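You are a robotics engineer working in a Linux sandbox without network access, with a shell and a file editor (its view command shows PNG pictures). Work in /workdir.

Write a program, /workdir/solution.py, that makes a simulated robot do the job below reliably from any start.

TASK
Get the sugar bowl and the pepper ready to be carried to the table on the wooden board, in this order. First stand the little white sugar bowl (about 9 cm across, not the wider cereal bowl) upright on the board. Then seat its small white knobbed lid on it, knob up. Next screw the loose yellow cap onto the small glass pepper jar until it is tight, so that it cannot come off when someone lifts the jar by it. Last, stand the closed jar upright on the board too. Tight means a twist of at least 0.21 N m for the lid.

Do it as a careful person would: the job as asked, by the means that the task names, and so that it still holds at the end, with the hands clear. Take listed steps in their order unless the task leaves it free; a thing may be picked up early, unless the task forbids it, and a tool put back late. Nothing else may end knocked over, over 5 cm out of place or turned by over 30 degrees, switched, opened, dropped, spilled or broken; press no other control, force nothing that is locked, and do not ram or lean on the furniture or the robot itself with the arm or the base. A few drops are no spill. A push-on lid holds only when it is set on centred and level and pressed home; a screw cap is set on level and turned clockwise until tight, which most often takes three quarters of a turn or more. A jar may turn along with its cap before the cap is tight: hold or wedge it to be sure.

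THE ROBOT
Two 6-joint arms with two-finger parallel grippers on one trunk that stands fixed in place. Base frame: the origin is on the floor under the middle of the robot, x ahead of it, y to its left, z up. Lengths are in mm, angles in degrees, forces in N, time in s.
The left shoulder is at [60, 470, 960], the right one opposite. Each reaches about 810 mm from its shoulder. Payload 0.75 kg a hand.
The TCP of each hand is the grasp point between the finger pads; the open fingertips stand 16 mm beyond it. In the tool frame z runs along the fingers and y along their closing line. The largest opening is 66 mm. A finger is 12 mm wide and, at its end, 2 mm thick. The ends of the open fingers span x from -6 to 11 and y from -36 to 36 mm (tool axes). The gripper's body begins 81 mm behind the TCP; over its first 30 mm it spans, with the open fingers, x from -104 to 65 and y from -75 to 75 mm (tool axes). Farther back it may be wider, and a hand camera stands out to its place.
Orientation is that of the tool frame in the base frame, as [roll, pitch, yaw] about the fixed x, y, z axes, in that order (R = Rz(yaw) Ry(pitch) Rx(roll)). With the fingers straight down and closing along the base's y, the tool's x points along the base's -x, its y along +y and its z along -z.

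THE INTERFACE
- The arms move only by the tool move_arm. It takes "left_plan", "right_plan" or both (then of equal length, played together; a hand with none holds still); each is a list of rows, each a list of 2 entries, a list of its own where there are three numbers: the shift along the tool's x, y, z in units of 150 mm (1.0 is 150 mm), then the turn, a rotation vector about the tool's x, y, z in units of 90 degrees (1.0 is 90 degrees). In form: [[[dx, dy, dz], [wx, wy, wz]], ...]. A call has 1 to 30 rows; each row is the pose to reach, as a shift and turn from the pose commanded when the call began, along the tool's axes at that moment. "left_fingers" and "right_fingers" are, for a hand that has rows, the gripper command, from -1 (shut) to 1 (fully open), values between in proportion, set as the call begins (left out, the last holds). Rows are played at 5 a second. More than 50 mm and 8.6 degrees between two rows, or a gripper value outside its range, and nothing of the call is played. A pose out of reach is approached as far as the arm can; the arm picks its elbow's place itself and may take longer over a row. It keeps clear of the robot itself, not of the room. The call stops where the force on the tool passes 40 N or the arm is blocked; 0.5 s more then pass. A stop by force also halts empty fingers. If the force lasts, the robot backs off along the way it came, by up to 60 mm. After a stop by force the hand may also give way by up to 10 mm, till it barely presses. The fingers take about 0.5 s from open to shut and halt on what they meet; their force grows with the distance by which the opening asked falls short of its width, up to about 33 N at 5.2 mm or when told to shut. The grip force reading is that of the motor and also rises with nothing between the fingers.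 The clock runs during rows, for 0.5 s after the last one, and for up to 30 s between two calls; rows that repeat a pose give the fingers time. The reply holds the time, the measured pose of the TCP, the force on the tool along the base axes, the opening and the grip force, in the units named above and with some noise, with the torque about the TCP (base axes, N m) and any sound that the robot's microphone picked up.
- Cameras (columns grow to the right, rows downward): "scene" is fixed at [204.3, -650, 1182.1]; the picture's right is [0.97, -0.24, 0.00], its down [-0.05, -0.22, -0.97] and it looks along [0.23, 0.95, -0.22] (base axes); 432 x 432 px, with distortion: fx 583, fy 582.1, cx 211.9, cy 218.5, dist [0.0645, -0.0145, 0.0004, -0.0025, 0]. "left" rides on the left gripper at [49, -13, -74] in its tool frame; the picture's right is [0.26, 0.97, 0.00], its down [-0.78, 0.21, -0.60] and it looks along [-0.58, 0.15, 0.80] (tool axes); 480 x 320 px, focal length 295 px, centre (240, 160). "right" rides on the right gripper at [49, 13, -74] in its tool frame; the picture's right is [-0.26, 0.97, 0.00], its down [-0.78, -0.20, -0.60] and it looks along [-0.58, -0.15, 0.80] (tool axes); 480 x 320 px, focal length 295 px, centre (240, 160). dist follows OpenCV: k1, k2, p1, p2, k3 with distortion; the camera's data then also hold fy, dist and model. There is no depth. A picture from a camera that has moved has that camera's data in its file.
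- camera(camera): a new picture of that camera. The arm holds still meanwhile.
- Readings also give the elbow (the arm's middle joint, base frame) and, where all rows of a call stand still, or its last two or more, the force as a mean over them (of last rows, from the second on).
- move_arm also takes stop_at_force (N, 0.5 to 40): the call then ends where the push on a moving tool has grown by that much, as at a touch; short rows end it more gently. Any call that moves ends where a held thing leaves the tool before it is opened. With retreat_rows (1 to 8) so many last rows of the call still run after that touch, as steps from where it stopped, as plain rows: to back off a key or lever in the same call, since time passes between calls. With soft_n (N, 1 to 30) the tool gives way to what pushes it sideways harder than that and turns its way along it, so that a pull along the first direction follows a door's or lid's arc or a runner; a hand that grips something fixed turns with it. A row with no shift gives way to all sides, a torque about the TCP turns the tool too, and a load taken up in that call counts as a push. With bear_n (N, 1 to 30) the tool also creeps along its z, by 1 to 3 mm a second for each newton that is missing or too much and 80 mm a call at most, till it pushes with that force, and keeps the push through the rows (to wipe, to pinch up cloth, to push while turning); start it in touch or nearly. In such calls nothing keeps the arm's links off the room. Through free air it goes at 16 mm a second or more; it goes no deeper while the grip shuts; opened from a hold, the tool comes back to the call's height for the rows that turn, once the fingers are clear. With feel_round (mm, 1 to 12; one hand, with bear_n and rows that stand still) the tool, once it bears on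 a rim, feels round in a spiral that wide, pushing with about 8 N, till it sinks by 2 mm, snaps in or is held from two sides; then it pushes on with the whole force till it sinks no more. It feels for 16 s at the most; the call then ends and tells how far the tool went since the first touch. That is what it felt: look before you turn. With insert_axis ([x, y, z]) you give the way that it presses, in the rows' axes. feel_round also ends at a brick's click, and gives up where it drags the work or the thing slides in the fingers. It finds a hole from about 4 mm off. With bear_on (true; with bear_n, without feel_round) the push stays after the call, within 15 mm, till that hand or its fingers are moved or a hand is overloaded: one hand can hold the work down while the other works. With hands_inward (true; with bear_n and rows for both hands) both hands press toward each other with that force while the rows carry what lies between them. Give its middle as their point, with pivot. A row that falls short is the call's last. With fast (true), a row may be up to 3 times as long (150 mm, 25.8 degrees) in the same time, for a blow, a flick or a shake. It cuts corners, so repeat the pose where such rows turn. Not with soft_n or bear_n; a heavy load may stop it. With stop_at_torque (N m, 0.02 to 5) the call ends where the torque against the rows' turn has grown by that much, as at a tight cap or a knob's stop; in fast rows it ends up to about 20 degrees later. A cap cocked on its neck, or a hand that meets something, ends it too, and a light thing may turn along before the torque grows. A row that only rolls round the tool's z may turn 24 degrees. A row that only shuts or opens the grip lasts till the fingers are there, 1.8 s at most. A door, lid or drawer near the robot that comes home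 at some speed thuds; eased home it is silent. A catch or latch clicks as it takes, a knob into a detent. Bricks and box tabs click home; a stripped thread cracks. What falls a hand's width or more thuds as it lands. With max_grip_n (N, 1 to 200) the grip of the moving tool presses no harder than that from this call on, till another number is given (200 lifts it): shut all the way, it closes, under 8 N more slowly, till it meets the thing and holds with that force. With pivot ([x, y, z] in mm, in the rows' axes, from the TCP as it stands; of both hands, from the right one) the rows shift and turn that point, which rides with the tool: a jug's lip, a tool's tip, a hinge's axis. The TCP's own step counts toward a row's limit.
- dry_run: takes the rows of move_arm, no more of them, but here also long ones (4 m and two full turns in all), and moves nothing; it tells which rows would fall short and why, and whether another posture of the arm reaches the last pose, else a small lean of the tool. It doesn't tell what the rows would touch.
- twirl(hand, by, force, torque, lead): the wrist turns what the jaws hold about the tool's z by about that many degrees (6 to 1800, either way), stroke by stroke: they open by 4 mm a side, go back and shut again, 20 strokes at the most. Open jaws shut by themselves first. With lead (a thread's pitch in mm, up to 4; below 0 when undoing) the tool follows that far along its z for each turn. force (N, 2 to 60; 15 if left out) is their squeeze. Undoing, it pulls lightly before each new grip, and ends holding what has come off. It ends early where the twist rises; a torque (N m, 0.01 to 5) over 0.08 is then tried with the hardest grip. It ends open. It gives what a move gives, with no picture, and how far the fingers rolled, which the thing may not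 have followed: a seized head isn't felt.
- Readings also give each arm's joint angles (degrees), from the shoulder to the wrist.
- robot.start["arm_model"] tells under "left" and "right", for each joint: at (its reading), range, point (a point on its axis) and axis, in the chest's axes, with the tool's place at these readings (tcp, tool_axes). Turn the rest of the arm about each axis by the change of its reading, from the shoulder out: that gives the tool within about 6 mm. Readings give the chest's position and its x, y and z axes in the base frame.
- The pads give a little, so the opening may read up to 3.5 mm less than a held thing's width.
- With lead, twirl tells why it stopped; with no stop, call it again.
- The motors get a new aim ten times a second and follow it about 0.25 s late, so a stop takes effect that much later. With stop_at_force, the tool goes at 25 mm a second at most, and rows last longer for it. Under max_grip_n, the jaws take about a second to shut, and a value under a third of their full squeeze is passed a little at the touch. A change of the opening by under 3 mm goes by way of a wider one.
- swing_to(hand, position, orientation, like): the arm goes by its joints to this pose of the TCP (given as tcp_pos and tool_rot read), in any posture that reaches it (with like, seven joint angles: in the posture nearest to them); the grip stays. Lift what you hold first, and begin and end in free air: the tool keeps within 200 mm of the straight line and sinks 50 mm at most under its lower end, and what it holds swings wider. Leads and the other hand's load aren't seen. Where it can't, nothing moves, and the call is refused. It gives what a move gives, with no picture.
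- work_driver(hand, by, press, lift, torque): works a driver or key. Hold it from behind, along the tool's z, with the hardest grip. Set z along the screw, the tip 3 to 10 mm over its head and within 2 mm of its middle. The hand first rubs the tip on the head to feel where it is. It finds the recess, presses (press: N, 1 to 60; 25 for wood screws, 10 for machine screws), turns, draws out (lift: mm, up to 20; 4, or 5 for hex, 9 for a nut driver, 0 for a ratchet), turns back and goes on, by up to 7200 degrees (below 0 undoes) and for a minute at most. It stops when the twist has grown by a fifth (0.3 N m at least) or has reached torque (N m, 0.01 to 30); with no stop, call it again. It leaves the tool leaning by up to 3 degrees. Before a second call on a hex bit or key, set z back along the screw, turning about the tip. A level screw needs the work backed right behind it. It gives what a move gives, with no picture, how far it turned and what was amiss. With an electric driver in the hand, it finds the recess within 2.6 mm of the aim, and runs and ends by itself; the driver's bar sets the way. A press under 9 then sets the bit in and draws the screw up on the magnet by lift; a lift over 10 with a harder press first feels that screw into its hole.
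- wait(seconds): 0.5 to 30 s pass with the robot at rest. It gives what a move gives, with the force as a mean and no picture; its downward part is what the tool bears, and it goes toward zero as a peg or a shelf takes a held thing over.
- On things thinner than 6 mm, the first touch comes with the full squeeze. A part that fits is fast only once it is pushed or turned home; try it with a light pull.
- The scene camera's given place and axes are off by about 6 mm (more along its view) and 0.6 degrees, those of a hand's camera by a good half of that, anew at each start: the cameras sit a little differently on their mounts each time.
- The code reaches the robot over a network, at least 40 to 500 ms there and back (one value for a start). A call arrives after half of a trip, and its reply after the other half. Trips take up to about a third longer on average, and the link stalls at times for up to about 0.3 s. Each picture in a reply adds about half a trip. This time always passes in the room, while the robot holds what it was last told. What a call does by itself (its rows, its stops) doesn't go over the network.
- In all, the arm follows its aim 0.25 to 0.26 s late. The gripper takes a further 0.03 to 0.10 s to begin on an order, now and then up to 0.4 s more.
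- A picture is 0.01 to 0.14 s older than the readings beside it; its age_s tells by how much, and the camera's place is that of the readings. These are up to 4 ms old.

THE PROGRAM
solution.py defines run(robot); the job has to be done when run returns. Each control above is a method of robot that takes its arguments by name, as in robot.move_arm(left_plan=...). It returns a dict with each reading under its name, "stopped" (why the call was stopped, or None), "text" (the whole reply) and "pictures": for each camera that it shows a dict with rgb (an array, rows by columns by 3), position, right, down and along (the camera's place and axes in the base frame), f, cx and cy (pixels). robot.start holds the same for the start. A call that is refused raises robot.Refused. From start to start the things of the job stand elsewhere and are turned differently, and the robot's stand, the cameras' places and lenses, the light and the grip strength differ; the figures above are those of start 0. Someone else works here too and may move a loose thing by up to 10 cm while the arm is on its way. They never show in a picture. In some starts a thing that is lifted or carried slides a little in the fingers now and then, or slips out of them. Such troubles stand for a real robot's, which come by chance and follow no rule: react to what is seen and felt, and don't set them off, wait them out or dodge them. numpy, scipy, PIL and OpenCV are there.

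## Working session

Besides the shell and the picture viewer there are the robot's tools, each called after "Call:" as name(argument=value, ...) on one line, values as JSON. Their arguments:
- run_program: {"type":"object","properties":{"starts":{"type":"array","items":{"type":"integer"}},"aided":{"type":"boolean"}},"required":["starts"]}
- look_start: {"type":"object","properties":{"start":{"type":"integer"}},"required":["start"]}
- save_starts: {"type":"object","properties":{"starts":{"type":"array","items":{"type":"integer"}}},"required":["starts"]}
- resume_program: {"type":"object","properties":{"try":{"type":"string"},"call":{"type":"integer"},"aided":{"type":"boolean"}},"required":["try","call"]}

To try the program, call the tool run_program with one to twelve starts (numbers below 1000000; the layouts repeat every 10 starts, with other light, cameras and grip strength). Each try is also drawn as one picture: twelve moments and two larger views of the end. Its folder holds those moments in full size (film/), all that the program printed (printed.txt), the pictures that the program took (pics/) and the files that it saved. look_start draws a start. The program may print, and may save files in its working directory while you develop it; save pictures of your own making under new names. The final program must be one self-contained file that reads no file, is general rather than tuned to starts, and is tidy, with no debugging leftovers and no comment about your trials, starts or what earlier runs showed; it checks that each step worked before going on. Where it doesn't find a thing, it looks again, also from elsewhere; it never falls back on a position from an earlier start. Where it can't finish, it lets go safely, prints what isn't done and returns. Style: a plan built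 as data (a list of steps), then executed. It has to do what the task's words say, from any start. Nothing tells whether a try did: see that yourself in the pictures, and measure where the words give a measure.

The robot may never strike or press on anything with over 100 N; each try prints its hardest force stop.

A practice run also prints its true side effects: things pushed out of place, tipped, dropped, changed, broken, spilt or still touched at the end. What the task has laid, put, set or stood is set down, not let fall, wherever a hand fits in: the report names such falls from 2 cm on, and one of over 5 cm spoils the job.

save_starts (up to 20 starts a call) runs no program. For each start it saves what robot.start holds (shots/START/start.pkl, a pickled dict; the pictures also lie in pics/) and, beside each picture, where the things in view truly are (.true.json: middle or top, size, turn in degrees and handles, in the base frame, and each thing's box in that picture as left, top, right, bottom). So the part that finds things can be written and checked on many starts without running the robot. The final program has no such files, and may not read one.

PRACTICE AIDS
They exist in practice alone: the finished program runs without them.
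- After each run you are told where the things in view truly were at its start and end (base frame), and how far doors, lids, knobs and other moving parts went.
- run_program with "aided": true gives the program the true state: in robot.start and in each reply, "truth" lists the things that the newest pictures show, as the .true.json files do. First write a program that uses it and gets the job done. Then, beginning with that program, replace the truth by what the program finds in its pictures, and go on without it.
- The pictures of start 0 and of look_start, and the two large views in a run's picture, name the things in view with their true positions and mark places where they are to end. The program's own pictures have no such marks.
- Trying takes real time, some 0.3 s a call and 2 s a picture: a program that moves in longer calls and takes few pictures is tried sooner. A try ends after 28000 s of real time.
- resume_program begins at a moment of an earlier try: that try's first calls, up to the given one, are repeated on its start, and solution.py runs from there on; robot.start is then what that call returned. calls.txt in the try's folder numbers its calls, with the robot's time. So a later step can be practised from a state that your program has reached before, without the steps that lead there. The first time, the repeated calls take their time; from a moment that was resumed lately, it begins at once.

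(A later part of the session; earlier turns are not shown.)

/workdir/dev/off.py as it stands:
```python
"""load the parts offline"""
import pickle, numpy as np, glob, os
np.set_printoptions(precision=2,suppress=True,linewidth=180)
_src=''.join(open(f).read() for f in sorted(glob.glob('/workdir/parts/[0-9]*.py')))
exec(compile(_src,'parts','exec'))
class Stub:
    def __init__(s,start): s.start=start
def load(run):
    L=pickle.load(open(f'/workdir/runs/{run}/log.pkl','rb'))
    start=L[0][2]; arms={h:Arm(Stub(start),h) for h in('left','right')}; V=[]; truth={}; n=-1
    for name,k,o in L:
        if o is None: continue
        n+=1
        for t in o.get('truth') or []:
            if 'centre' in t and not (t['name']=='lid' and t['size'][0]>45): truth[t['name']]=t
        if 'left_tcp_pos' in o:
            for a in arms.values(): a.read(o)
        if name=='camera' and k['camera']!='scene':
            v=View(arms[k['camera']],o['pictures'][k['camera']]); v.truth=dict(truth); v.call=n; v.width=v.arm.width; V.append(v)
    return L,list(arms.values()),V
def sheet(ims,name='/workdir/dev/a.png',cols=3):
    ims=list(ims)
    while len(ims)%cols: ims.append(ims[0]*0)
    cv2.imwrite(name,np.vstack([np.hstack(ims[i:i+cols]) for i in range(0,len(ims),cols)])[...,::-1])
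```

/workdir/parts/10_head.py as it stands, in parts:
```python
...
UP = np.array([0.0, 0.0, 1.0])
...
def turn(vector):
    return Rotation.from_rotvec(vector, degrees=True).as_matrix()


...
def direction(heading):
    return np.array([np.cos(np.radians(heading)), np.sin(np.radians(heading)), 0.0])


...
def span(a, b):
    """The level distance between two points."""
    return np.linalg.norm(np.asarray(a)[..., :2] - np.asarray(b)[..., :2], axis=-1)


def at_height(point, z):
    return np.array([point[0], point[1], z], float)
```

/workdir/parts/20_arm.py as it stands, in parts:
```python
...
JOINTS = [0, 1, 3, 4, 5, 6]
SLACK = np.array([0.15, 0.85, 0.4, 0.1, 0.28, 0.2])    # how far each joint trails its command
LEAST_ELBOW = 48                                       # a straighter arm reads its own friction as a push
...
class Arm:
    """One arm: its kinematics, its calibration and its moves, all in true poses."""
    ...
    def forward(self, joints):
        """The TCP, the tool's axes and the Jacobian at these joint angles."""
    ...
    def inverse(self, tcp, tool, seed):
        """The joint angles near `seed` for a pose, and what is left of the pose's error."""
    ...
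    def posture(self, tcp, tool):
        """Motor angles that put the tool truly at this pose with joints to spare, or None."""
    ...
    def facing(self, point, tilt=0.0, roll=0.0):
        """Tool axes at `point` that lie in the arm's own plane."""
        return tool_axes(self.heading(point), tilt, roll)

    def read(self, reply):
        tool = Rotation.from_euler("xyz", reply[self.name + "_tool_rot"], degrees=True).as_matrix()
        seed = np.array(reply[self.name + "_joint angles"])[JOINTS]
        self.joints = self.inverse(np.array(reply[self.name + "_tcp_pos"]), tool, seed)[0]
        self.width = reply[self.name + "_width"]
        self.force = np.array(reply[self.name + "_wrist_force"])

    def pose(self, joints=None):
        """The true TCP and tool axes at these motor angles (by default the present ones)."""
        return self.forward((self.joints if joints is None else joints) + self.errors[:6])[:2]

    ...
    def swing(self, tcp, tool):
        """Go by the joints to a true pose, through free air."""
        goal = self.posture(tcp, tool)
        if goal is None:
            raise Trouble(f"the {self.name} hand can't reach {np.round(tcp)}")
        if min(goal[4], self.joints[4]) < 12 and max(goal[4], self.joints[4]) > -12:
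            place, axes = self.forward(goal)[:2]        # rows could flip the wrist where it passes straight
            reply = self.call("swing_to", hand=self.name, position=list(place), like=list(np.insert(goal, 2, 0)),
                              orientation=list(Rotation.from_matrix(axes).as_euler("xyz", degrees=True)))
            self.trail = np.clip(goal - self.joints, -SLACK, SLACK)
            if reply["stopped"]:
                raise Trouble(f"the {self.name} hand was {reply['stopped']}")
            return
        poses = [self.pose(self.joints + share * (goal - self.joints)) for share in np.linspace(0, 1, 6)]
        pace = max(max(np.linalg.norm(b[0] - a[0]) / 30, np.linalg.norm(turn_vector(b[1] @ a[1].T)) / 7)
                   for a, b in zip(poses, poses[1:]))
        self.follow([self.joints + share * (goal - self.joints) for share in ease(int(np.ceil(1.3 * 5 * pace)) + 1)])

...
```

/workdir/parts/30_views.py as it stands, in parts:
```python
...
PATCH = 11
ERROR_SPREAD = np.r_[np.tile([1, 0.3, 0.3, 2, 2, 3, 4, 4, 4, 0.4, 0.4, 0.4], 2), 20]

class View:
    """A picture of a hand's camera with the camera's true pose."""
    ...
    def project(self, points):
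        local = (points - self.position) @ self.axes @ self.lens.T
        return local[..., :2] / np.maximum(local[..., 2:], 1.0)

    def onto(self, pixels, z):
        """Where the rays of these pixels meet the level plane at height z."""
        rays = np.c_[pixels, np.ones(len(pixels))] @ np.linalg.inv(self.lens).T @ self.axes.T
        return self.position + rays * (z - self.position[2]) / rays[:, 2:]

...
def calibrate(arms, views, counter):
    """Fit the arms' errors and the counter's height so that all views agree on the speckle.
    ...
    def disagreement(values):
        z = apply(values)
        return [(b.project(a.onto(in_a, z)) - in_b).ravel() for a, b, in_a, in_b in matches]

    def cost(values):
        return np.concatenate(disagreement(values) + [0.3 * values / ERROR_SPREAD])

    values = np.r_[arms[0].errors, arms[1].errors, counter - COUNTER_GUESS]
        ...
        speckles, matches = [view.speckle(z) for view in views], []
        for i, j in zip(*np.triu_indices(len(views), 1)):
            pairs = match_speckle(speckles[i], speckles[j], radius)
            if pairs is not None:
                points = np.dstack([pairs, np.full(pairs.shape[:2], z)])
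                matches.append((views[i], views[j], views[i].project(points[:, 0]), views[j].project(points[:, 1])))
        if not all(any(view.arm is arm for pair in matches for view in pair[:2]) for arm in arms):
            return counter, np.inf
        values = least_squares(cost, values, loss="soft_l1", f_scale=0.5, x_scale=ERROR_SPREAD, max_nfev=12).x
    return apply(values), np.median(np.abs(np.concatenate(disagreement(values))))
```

Call:
run_program(starts=[0], aided=true)

```text
start 0: the program ran to its end; ended at 165 s after 86 calls; force stops 0; side effects: none; picture: runs/005_start0/film.png
truly, at the start (base frame, mm): sugar bowl middle [494.0, -21.0, 882.0], turned -104.0 degrees; chopping board top [422.0, 305.0, 872.0], turned 90.0 degrees; sugar bowl lid middle [349.0, -64.0, 868.0], turned -107.0 degrees; spice jar middle [457.0, -116.0, 900.0], turned -84.0 degrees; lid middle [430.0, -190.0, 859.0], turned 90.0 degrees; wooden board middle [422.0, 305.0, 861.0], turned 90.0 degrees; spoon middle [600.0, -130.0, 859.0], turned 94.0 degrees; cereal bowl middle [640.0, 90.0, 884.0], turned -90.0 degrees; top bench drawer middle [511.0, 129.0, 706.0], slid to 0.0 (shut 0.0, open 400.0); kitchen scale tare button middle [624.0, 255.0, 869.0], slid to -0.0 (shut 0.0, open 2.0)
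truly, at the end (base frame, mm): sugar bowl middle [503.0, 61.0, 882.0], turned -108.0 degrees; sugar bowl lid middle [349.0, -64.0, 868.0], turned -107.0 degrees; spice jar middle [457.0, -116.0, 900.0], turned -84.0 degrees; wooden board middle [422.0, 305.0, 861.0], turned 90.0 degrees; lid middle [430.0, -190.0, 859.0], turned 90.0 degrees; cereal bowl middle [640.0, 90.0, 884.0], turned -90.0 degrees; spoon middle [600.0, -130.0, 859.0], turned 94.0 degrees; top bench drawer middle [511.0, 129.0, 706.0], slid to 0.0 (shut 0.0, open 400.0); tongs middle [595.0, -564.0, 865.0], turned 90.0 degrees; mug middle [650.0, -350.0, 897.0], turned 150.0 degrees
truly, parts that move: top bench drawer slides from 0 (shut) to 400 (open) mm: 0 at the start, 0 to 0 on the way, 0 at the end; kitchen scale tare button slides from 0 (shut) to 2 (open) mm: -0 at the start, -0 to -0 on the way, -0 at the end; rice cooker heat dial turns from 210 (shut) to 0 (open) degrees: 210 at the start, 210 to 210 on the way, 210 at the end
845.42 0.1520130778010298 [ 1.4  0.7 -0.4 -2.4 -1.5 -1.4  3.5  3.1  2.8 -0.1 -0.4 -0. ] [-0.5  0.1  0.5 -0.5  0.6 -2.5 -2.7  3.9  3.7 -0.  -0.2 -0.1] 4.570791439
```

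```bash
cd /workdir; tail -22 runs/005_start0/notes.txt | cut -c1-200; python3 - <<'E'
import sys; sys.path.insert(0,'/workdir/dev')
from off import *
L,arms,V=load('005_start0')
print([(v.call,v.truth['sugar bowl']['centre'][1]) for v in V])
sheet([v.rgb for v in V[14:]]+[V[3].rgb,V[10].rgb])
E
```

```text
left [ 329.6   85.3 1060. ] [ 1.1 -1.8 -1.7] [ 55.1  23.9  57.   -0.4  99.2 -74.8]
left [ 439.2   18.3 1060. ] [ 0.1 -1.1 -7.4] [49.9 21.3 70.9  0.7 48.5 -0.5]
left [ 362.1  110.3 1040. ] [-0.4  0.8  2.7] [ 50.1  22.3  62.4  -0.2  94.9 100. ]
left [ 346.2   12.4 1030. ] [-0.7 -1.5  0. ] [58.2 24.5 63.3 -0.2 74.1 -9.6]
left [ 366.4  213.2 1070. ] [ 1.1 -0.9 -1.2] [ 39.9  19.4  63.2   0.1 112.5 -30.5]
right [ 345.8 -304.7 1120. ] [-0.3  0.2 -2.4] [ 30.1   0.9  78.4  -0.1 109.1  -0.2]
right [ 306.3 -154.5 1120. ] [-1.   1.2 -2.1] [ 52.4  10.   66.1  -0.5 104.4  30.3]
right [ 329.6  -84.7 1060. ] [-0.4  3.7 -2.5] [ 55.4  24.   57.   -0.2  99.  -74.8]
right [ 439.2  -17.7 1060. ] [-1.6  2.4 -9.5] [50.2 21.6 70.6  0.3 49.  -0.4]
right [ 362.1 -109.7 1040. ] [0.6 0.6 4.4] [ 49.9  22.5  61.9   0.1  94.9 100.1]
right [ 346.2  -11.8 1030. ] [0.8 0.3 0.2] [58.  24.6 63.1 -0.2 74.2 -9.6]
right [ 366.4 -212.6 1070. ] [ 0.3  0.8 -1. ] [ 39.9  19.3  63.4   0.3 112.5 -30.2]
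see [-0.3  0.1  0.7] 38
see [-1.  -0.4 -2.5] 45
see [ 0.4 -0.3 -0.3] 51
see [-1.1 -0.3  0.2] 58
see [-0.2 -0.2 -0.5] 64
see [ 0.   0.4 -0. ] 67
see [-0.3  0.   0.8] 74
[ 57.3  21.3 100.8   1.5 -25.3   2.2] [ 1.1 -0.  -4.1]
[ 57.5  22.8 101.6   2.4 -28.    1.2] [ -0.2  -0.6 -16.9]
[55.3  7.7 88.8  2.5 57.5  1.2] [ -0.5  -1.4 -24.5]
[(3, -21.0), (5, -21.0), (7, -21.0), (9, -21.0), (11, -21.0), (13, -21.0), (15, -21.0), (18, -21.0), (20, -21.0), (22, -21.0), (24, -21.0), (26, -21.0), (28, -21.0), (30, -21.0), (39, 61.0), (46, 61.0), (52, 61.0), (59, 61.0), (65, 61.0), (68, 61.0), (75, 61.0)]
```

View /workdir/dev/a.png

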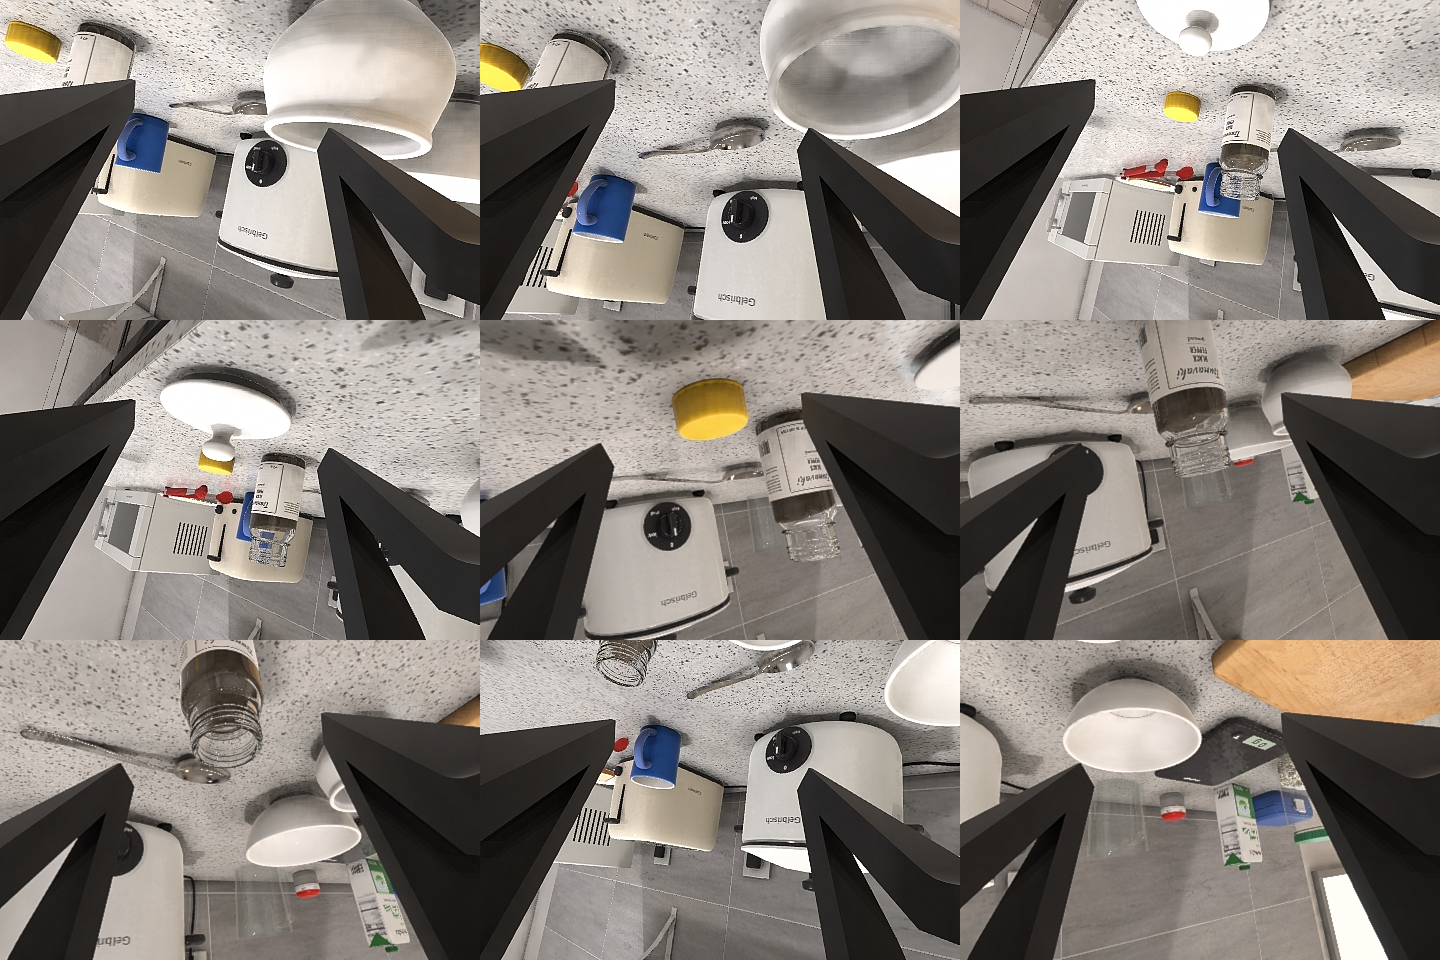

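```bash
cd /workdir; python3 - <<'E'
import sys; sys.path.insert(0,'/workdir/dev')
from off import *
np.set_printoptions(formatter={'float':lambda x:f'{x:6.2f}'})
L=pickle.load(open('runs/005_start0/log.pkl','rb'))
st=L[0][2];a=Arm(Stub(st),'left');cp,cR=a.forward(a.joints)[:2];n=0;qp=a.joints;qcp=qp
for name,k,o in L[1:]:
    if o is None: continue
    n+=1
    if name=='swing_to': print(n,o['text'][-200:] if o['stopped'] else '', k['position'], o['left_tcp_pos']); cp=np.array(k['position']);cR=Rotation.from_euler('xyz',k['orientation'],degrees=True).as_matrix()
    if 'left_plan' in k:
        d,w=k['left_plan'][-1];cp=cp+cR@np.array(d)*150;cR=cR@turn(np.array(w)*90)
    if 'left_plan' in k or name=='swing_to':
        a.read(o);qc=a.inverse(cp,cR,a.joints)[0]
        if n>30: print(n,np.clip(qc-qcp,-9,9),np.clip(a.joints-qp,-9,9),qc-a.joints,round(o['t'],1))
        qp=a.joints;qcp=qc
E
```

```text
32 [  9.00   9.00   9.00   0.53  -9.00   3.56] [  9.00   9.00   8.90   0.09  -9.00   4.33] [  0.21   0.68   0.41  -0.23  -0.34   0.40] 83.9
33 [ -1.94   9.00  -9.00   1.52  -9.00  -1.30] [ -1.77   9.00  -9.00   2.84  -9.00  -2.39] [  0.04   0.69  -0.73  -1.55  -0.23   1.49] 86.1
34 [  0.30  -1.70  -0.33  -1.01   0.55   0.81] [ -0.02   0.01  -0.29  -0.65   0.09   0.54] [  0.36  -1.01  -0.77  -1.91   0.24   1.75] 87.2
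35 [  0.19  -0.31  -0.05  -0.50   0.00   0.41] [  0.20  -0.04  -0.21  -0.27   0.27  -0.07] [  0.35  -1.29  -0.62  -2.15  -0.03   2.23] 88.3
36 [  0.00  -0.28   0.80  -0.19  -0.54   0.44] [  0.04  -0.14   0.01   0.53  -0.31  -0.18] [  0.32  -1.43   0.17  -2.87  -0.27   2.86] 89.4
37 [ -0.30  -0.15   0.14  -0.52   0.56   0.43] [ -0.00  -0.25   0.12  -1.92   0.03   1.94] [  0.02  -1.33   0.19  -1.47   0.26   1.35] 90.5
38 [ -0.01   1.70  -0.01   1.12   0.00  -1.23] [  0.01  -0.00   0.01   0.52   0.19  -0.48] [ -0.00   0.37   0.18  -0.87   0.07   0.61] 91.7
40 [ -0.01   9.00  -9.00   1.27   9.00  -1.45] [  0.06   9.00  -9.00   0.69   9.00  -0.80] [ -0.08   0.75  -0.85  -0.29   0.11  -0.05] 93.9
41 [ -0.12   0.37  -0.17  -0.00  -0.55   0.00] [ -0.21   0.41  -0.45   0.11  -0.55  -0.29] [  0.01   0.71  -0.57  -0.40   0.11   0.25] 95.0
42 [  0.31  -1.71   0.82  -0.18   0.55   0.39] [ -0.00  -0.03   0.05   0.02   0.68   0.03] [  0.32  -0.97   0.20  -0.60  -0.02   0.61] 96.2
43 [  0.09   0.00   0.23  -0.17  -0.55   0.26] [  0.13  -0.02   0.04  -0.27  -0.02   0.20] [  0.28  -0.96   0.39  -0.50  -0.55   0.67] 97.3
44 [ -0.00   0.00   0.19   0.19  -0.30   0.06] [  0.13  -0.04   0.49  -0.19  -0.78   0.73] [  0.15  -0.91   0.09  -0.11  -0.08   0.00] 98.5
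45 [ -0.30   1.68  -0.80   0.31   0.55  -0.68] [ -0.13   0.25  -0.26   0.54   0.53  -0.87] [ -0.03   0.53  -0.45  -0.34  -0.06   0.19] 99.6
47 [  0.02  -2.92  -7.25   0.01   8.74   0.23] [ -0.02  -0.57  -7.34  -0.03   8.90   0.27] [  0.02  -1.83  -0.36  -0.30  -0.22   0.14] 101.5
48 [  9.00  -9.00   9.00  -1.01  -9.00   0.75] [  9.00  -9.00   9.00  -1.13  -9.00   0.77] [  0.17  -1.28   0.17  -0.17  -0.10   0.13] 104.1
49 [ -0.30   1.70  -0.81   0.95   0.56  -0.87] [  0.01   0.02  -0.09   0.58   0.35  -0.33] [ -0.14   0.40  -0.55   0.20   0.12  -0.41] 105.2
50 [ -0.22   0.33  -0.08   0.35   0.18  -0.52] [ -0.11   0.01  -0.08   0.10   0.48  -0.22] [ -0.25   0.72  -0.55   0.46  -0.17  -0.71] 106.3
51 [ -0.10   0.32  -0.00   0.25  -0.55  -0.30] [ -0.14   0.41  -0.06   0.33  -0.34  -0.48] [ -0.21   0.63  -0.49   0.38  -0.38  -0.53] 107.4
53 [ -0.02   1.01   9.00   0.81  -9.00  -0.64] [ -0.22   0.84   9.00   1.19  -9.00  -1.30] [ -0.02   0.79   0.18  -0.01  -0.03   0.13] 109.5
54 [  0.29  -0.00  -0.00  -1.21   0.56   1.42] [  0.18   0.01   0.10  -1.51  -0.02   1.55] [  0.10   0.77   0.08   0.29   0.55   0.00] 110.6
55 [  0.07   0.00  -0.80   0.25   0.41  -0.05] [ -0.01   0.06  -0.03   1.04   0.74  -0.62] [  0.18   0.72  -0.70  -0.50   0.22   0.57] 111.7
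56 [  0.08  -1.67  -0.09  -0.67  -0.56   0.41] [  0.05   0.02  -0.20   0.59  -0.40  -0.94] [  0.20  -0.96  -0.59  -1.76   0.06   1.92] 113.0
57 [  0.01  -0.07   0.80  -1.28   0.57   1.39] [  0.17  -0.06   0.01  -4.01   0.54   4.40] [  0.04  -0.97   0.19   0.97   0.09  -1.10] 114.1
58 [ -0.28   0.00   0.09   2.71  -0.55  -3.00] [ -0.17  -0.04   0.01   5.31  -0.17  -5.59] [ -0.08  -0.93   0.28  -1.63  -0.30   1.49] 115.2
60 [  0.11  -9.00  -9.00  -1.03   9.00   1.11] [ -0.04  -9.00  -9.00  -2.90   9.00   2.92] [  0.08  -1.17  -0.76   0.24   0.22  -0.33] 117.9
61 [ -9.00  -9.00   8.14   0.58   9.00  -0.53] [ -9.00  -9.00   7.27   1.64   9.00  -1.78] [  0.82  -0.45   0.11  -0.82   0.37   0.92] 123.3
78 [  9.00   9.00  -9.00  -1.58  -9.00   1.30] [  9.00   9.00  -9.00  -2.35  -9.00   2.25] [  0.12   0.82  -0.84  -0.05  -0.07  -0.03] 152.4
79  [np.float64(394.62288121904527), np.float64(-47.636064157209944), np.float64(1039.257809597781)] [395.7, -47.6, 1035.2]
79 [  1.88   9.00   9.00   0.95  -9.00  -0.66] [  1.78   9.00   9.00   0.01  -9.00   0.17] [  0.21  -0.34   0.06   0.90  -0.25  -0.87] 155.0
80 [  0.12   2.75   1.35   0.25  -2.60  -0.20] [  0.25   2.72   1.34   1.40  -2.50  -1.44] [  0.09  -0.31   0.07  -0.25  -0.35   0.37] 156.1
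81 [ -0.30  -1.70  -0.79  -1.08  -0.08   1.15] [ -0.15   0.05  -0.05  -1.84  -0.33   1.84] [ -0.06  -2.06  -0.67   0.52  -0.11  -0.32] 157.2
82 [ -0.00  -1.21  -0.27   0.76   0.55  -0.69] [  0.00  -0.78  -0.14   0.87   0.80  -0.50] [ -0.07  -2.50  -0.80   0.41  -0.36  -0.51] 158.4
83 [ -0.00  -0.43  -0.13  -0.20  -0.56  -0.18] [ -0.05  -0.42  -0.08   0.21  -0.56  -0.51] [ -0.02  -2.51  -0.86   0.00  -0.35  -0.18] 159.5
84 [  0.30   0.00  -0.06  -0.29   0.00   0.37] [  0.02  -0.21  -0.05  -0.58   0.03   0.51] [  0.26  -2.30  -0.87   0.29  -0.38  -0.31] 160.7
85 [  0.04   1.69  -0.02   0.25   0.02  -0.38] [  0.18   0.07  -0.18   0.84  -0.11  -0.95] [  0.12  -0.67  -0.71  -0.30  -0.25   0.26] 161.8
86  [np.float64(330.18188404608185), np.float64(68.60372471698514), np.float64(1060.8891939626624)] [329.8, 67.2, 1036.7]
86 [ -2.40  -9.00  -9.00   0.32   9.00  -0.09] [ -2.18  -9.00  -9.00   0.12   9.00   0.08] [ -0.10  -2.11  -1.03  -0.09   0.43   0.08] 164.4
```

```bash
cd /workdir; python3 - <<'E'
s=open('parts/30_views.py').read()
s=s.replace('''        return np.concatenate(disagreement(values) + [0.3 * values / ERROR_SPREAD])
''','''        misses = np.concatenate(disagreement(values))
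        weight = np.sqrt(6 * len(views) / len(misses)) / 0.3       # a view's points share its reading's noise
        return np.r_[weight * misses / np.sqrt(1 + np.abs(misses) / 0.7), values / ERROR_SPREAD]
''').replace('loss="soft_l1", f_scale=0.5, ','').replace('[1, 0.3, 0.3, 2, 2, 3, 4, 4, 4, 0.4, 0.4, 0.4]','[0.8, 0.2, 0.2, 2, 2, 3, 3.5, 3.5, 3.5, 0.35, 0.35, 0.35]')
open('parts/30_views.py','w').write(s)
E
cat > dev/ex5.py <<'E'
import sys; sys.path.insert(0,'/workdir/dev')
from off import *
import off,time
for run,sel in (('005_start0',slice(0,14)),('003_start0',None),('003_start1',None),('003_start6',None),('003_start7',None)):
    L,arms,V=load(run)
    V=V[sel] if sel else [v for v in V if v.width>60][:-1]
    if not sel: V=V[0:13:2]+V[14:27:2]
    for sd in (20,1):
        off.ERROR_SPREAD[24]=sd
        for a in arms: a.errors=np.zeros(12)
        t=time.time();z,e=calibrate(arms,V,850.)
        p=np.array([380,-60,880.]);h=[]
        for a in arms:
            q=a.inverse(p,a.facing(p,25),[55,20,70,0,60,0])[0]; h.append(a.pose(q)[0]-p-[0,0,z-850])
        print(run,round(z,1),round(e,2),arms[0].errors,arms[1].errors,*h,round(time.time()-t))
E
python3 dev/ex5.py
```

```text
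005_start0 846.3 0.16 [ 1.37  0.42 -0.   -2.38 -1.69 -1.38  3.39  3.06  2.55 -0.15 -0.36 -0.01] [-0.41  0.25  0.14 -0.55  0.8  -2.47 -2.74  3.77  3.39 -0.05 -0.19 -0.07] [-5.11 -8.63  1.76] [ 1.51 -5.92 -0.58] 5
005_start0 848.1 0.17 [ 1.38  0.37 -0.13 -2.38 -1.57 -1.4   3.29  3.1   2.14 -0.14 -0.36 -0.01] [-0.4   0.18  0.02 -0.56  0.95 -2.47 -2.84  3.71  2.9  -0.07 -0.18 -0.07] [-4.99 -8.83  1.2 ] [ 1.66 -5.57 -1.16] 4
003_start0 848.2 0.12 [ 1.4   0.38 -0.37 -2.32 -1.13 -1.32  4.12  2.6   2.58 -0.22 -0.49 -0.01] [-0.3   0.17  0.04 -0.48  0.93 -2.44 -2.96  4.    2.89 -0.03 -0.16 -0.07] [-5.4  -8.77  1.95] [ 0.78 -4.99 -1.4 ] 5
003_start0 849.0 0.12 [ 1.39  0.36 -0.43 -2.34 -1.08 -1.33  4.01  2.63  2.27 -0.21 -0.47 -0.01] [-0.3   0.14  0.   -0.49  0.96 -2.45 -2.98  3.93  2.72 -0.04 -0.16 -0.07] [-5.25 -8.84  1.62] [ 0.9  -4.87 -1.74] 6
003_start1 849.7 0.12 [ 0.94 -0.06  0.13 -1.57 -2.06  1.16 -0.86 -1.52  0.72  0.39  0.11 -0.  ] [-0.28 -0.11  0.14  0.26 -0.95 -0.88  1.42 -0.16 -4.3   0.22  0.31 -0.01] [-2.27 -8.35  3.32] [3.03 0.6  1.89] 5
003_start1 849.8 0.12 [ 0.94 -0.07  0.12 -1.57 -2.06  1.16 -0.87 -1.52  0.69  0.39  0.11 -0.  ] [-0.27 -0.12  0.14  0.25 -0.95 -0.88  1.4  -0.17 -4.35  0.22  0.32 -0.01] [-2.24 -8.35  3.27] [3.03 0.63 1.81] 5
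003_start6 849.9 0.12 [-0.54 -0.05  0.09  0.6   0.06  0.71  0.48  0.2  -0.23 -0.23 -0.06 -0.01] [ 0.37  0.05  0.07 -0.42 -1.46 -1.32  2.96  2.79 -4.56  0.43 -0.3  -0.04] [3.32 2.66 0.01] [0.53 4.82 1.43] 5
003_start6 849.9 0.12 [-0.54 -0.05  0.09  0.6   0.07  0.71  0.47  0.21 -0.26 -0.23 -0.06 -0.01] [ 0.37  0.05  0.07 -0.42 -1.46 -1.32  2.95  2.78 -4.58  0.43 -0.3  -0.04] [ 3.34  2.66 -0.03] [0.53 4.84 1.4 ] 5
003_start7 849.6 0.13 [-0.69  0.06 -0.2   1.09  1.23 -3.59  0.18  1.56 -1.55 -0.05 -0.05  0.04] [ 0.65  0.1   0.17 -1.16 -0.93  3.37 -4.26 -5.29  0.67  0.42  0.25  0.08] [ 2.25  4.95 -0.59] [-1.72  3.67 -0.03] 5
003_start7 849.8 0.13 [-0.69  0.05 -0.21  1.09  1.24 -3.59  0.15  1.56 -1.61 -0.05 -0.05  0.04] [ 0.65  0.09  0.16 -1.16 -0.92  3.36 -4.27 -5.29  0.62  0.42  0.25  0.08] [ 2.27  4.92 -0.67] [-1.68  3.69 -0.12] 5
```

```bash
cd /workdir; sed -i 's/0.35, 0.35, 0.35\], 2), 20\]/0.35, 0.35, 0.35], 2), 3]/' parts/30_views.py; cat > dev/ex6.py <<'E'
import sys; sys.path.insert(0,'/workdir/dev')
from off import *
L,arms,V=load('005_start0')
z,e=calibrate(arms,V,850.); print(z,e,arms[0].errors,arms[1].errors)
pickle.dump((z,[a.errors for a in arms]),open('dev/cal005.pkl','wb'))
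# gauge from the cap's top
pts=[]
for v in V:
    f=v.rgb.astype('f4');y=((np.minimum(f[...,0],f[...,1])-f[...,2])/(f.max(2)+1)>0.5).astype('u1')
    n,lab,st,cen=cv2.connectedComponentsWithStats(y)
    u=v.project(np.array([430,-190,z+9]))
    for i in range(1,n):
        if st[i,4]>300 and np.linalg.norm(cen[i]-u)<20: pts.append(v.onto(cen[i:i+1],z+9)[0])
off=np.median(pts,0)-[430,-190,z+9];print(np.array(pts)[:,:2].T,off)
def side(v,c,w,h,S=6):
    c=at_height(np.array(c)+off,z);d=c-v.position;d[2]=0;d/=np.linalg.norm(d);r=np.cross(d,UP)
    X,Z=np.meshgrid(np.arange(-w*S,w*S)/S,np.arange(h*S,-10*S,-1)/S)
    u=v.project(c+X[...,None]*r+Z[...,None]*UP).astype('f4')
    im=cv2.remap(v.rgb,u[...,0],u[...,1],cv2.INTER_CUBIC);g=im.copy()
    for x in range(-w,w,10): g[:,(x+w)*S]=(255,0,0) if x else (0,255,0)
    for zz in range(0,h,10): g[(h-zz)*S]=(255,0,0) if zz%50 else (0,255,0)
    print(v.position[2]-z,span(v.position,c))
    return cv2.addWeighted(im,.5,g,.5,0)
a=np.hstack([side(V[14],[503,61,0],50,110),side(V[17],[457,-116,0],30,110),side(V[19],[457,-116,0],30,110)])
b=np.hstack([side(V[17],[349,-64,0],50,50),side(V[18],[430,-190,0],30,50),side(V[14],[430,-190,0],30,50)])
cv2.imwrite('dev/a.png',np.vstack([a,b])[...,::-1])
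E
python3 dev/ex6.py
```

```text
849.0980367528329 0.20291066921443246 [ 1.38  0.49 -0.48 -2.37 -1.32 -1.37  3.26  2.75  2.21 -0.2  -0.36 -0.01] [-0.41  0.17 -0.05 -0.57  1.   -2.51 -2.5   3.79  3.08 -0.03 -0.27 -0.07]
[[ 428.87  431.03  431.35  430.72  431.02  425.97  428.81  428.84  425.95]
 [-195.34 -192.9  -194.57 -195.33 -193.27 -189.2  -196.16 -193.9  -195.66]] [-1.13 -4.57  0.  ]
98.96486406099348 151.67672372016074
73.18828212609844 279.3576804200093
109.72262856966233 168.87092970971625
73.18828212609844 171.2467801973074
69.34701128662971 147.99931121654672
98.96486406099348 314.9843571877559
```

View /workdir/dev/a.png

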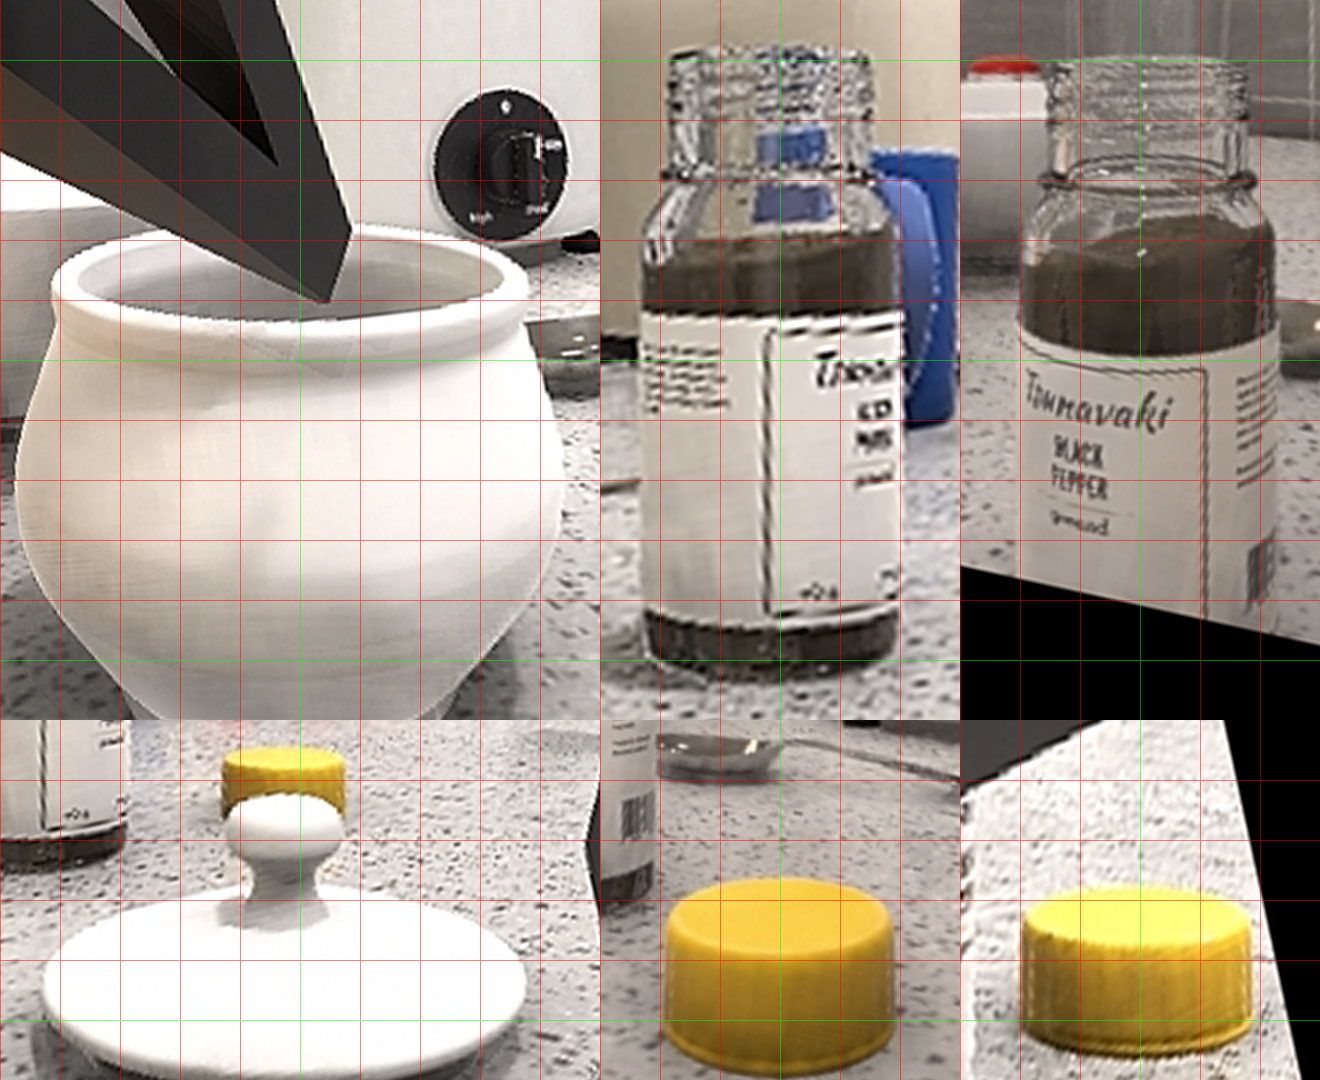

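```bash
cd /workdir; python3 - <<'E'
s=open('parts/20_arm.py').read()
s=s.replace('[0.15, 0.85, 0.4, 0.1, 0.28, 0.2])    #','[0.15, 0.92, 0.42, 0.08, 0.18, 0.15])  #')
s=s.replace("self.trail = np.clip(goal - self.joints, -SLACK, SLACK)","self.trail = np.clip(self.trail + goal - self.joints, -SLACK, SLACK)")
open('parts/20_arm.py','w').write(s)
E
cat > parts/probe2.py <<'E'
SURVEY = {
    "right": [(30, 300, 270, -10, 30), (52, 390, 260, -10, 12), (58, 450, 210, -5, -2), (45, 480, 190, 0, -85),
              (50, 520, 170, 25, 50), (42, 470, 190, -5, 112), (40, 380, 170, -18, 60)],
    "left": [(-25, 280, 290, -12, -25), (-48, 360, 280, -10, 10), (-60, 500, 170, 0, 15), (-58, 450, 210, -5, -30),
             (-57, 560, 170, 25, -57), (-52, 490, 180, 0, -130), (-50, 420, 180, -15, -80)],
}
def run(robot):
    arms = [Arm(robot, "left"), Arm(robot, "right")]
    def park(a):
        p = np.array([280, a.side * 400, 1100.]); a.swing(p, a.facing(p))
    def look(a): return View(a, robot.camera(camera=a.name)["pictures"][a.name])
    park(arms[0])
    for a in arms[::-1]:
        for hd, d, z, tilt, az in SURVEY[a.name]:
            p = at_height(a.shoulder + d * direction(hd), 850 + z); a.swing(p, a.facing(p, tilt, hd - az)); look(a)
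        if a.name == 'right': park(a)
E
python3 - <<'E'
import sys; sys.path.insert(0,'/workdir/dev')
from off import *
st=pickle.load(open('/workdir/shots/0/start.pkl','rb'))
exec(open('/workdir/parts/probe2.py').read().split('def run')[0])
for h in('left','right'):
    a=Arm(Stub(st),h)
    for hd,d,z,tilt,az in SURVEY[h]:
        p=at_height(a.shoulder+d*direction(hd),850+z); print(p,a.posture(p,a.facing(p,tilt,hd-az)))
E
cat parts/10_head.py parts/20_arm.py parts/30_views.py parts/probe2.py parts/hook.py > solution.py
```

```text
[ 313.77  351.97 1140.  ] [ 24.99  -5.58  81.9   -0.   115.72  -0.06]
[ 300.89  202.77 1130.  ] [ 47.99   8.94  65.68   0.04 115.4   57.96]
[ 310.     37.29 1020.  ] [60.   29.97 54.38  0.04 95.66 74.95]
[ 298.46   88.68 1060.  ] [ 57.99  22.74  58.59   0.02 103.71  27.95]
[ 365.      0.64 1020.  ] [57.   23.84 67.95  0.   63.25 -0.06]
[ 361.67   84.17 1030.  ] [ 52.    27.58  56.42  -0.05  96.01 -78.06]
[ 329.97  148.56 1030.  ] [ 50.    22.98  65.14  -0.03 106.93 -30.06]
[ 319.81 -319.7  1120.  ] [ 29.99  -3.81  83.58  -0.   110.27  -0.05]
[ 300.11 -162.38 1110.  ] [ 51.99  14.61  61.65   0.03 113.78  39.96]
[ 298.46  -88.08 1060.  ] [ 57.99  22.72  58.63   0.03 103.67  59.95]
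[ 399.41 -130.29 1040.  ] [ 45.    25.24  58.32   0.03  96.41 129.95]
[ 394.25  -71.36 1020.  ] [49.99 15.46 80.72 -0.   58.86 -0.05]
[ 409.28 -155.21 1040.  ] [ 42.01  27.19  55.31  -0.04 102.53 -70.05]
[ 351.1  -225.44 1020.  ] [ 40.    16.54  77.44  -0.02 104.06 -20.05]
```

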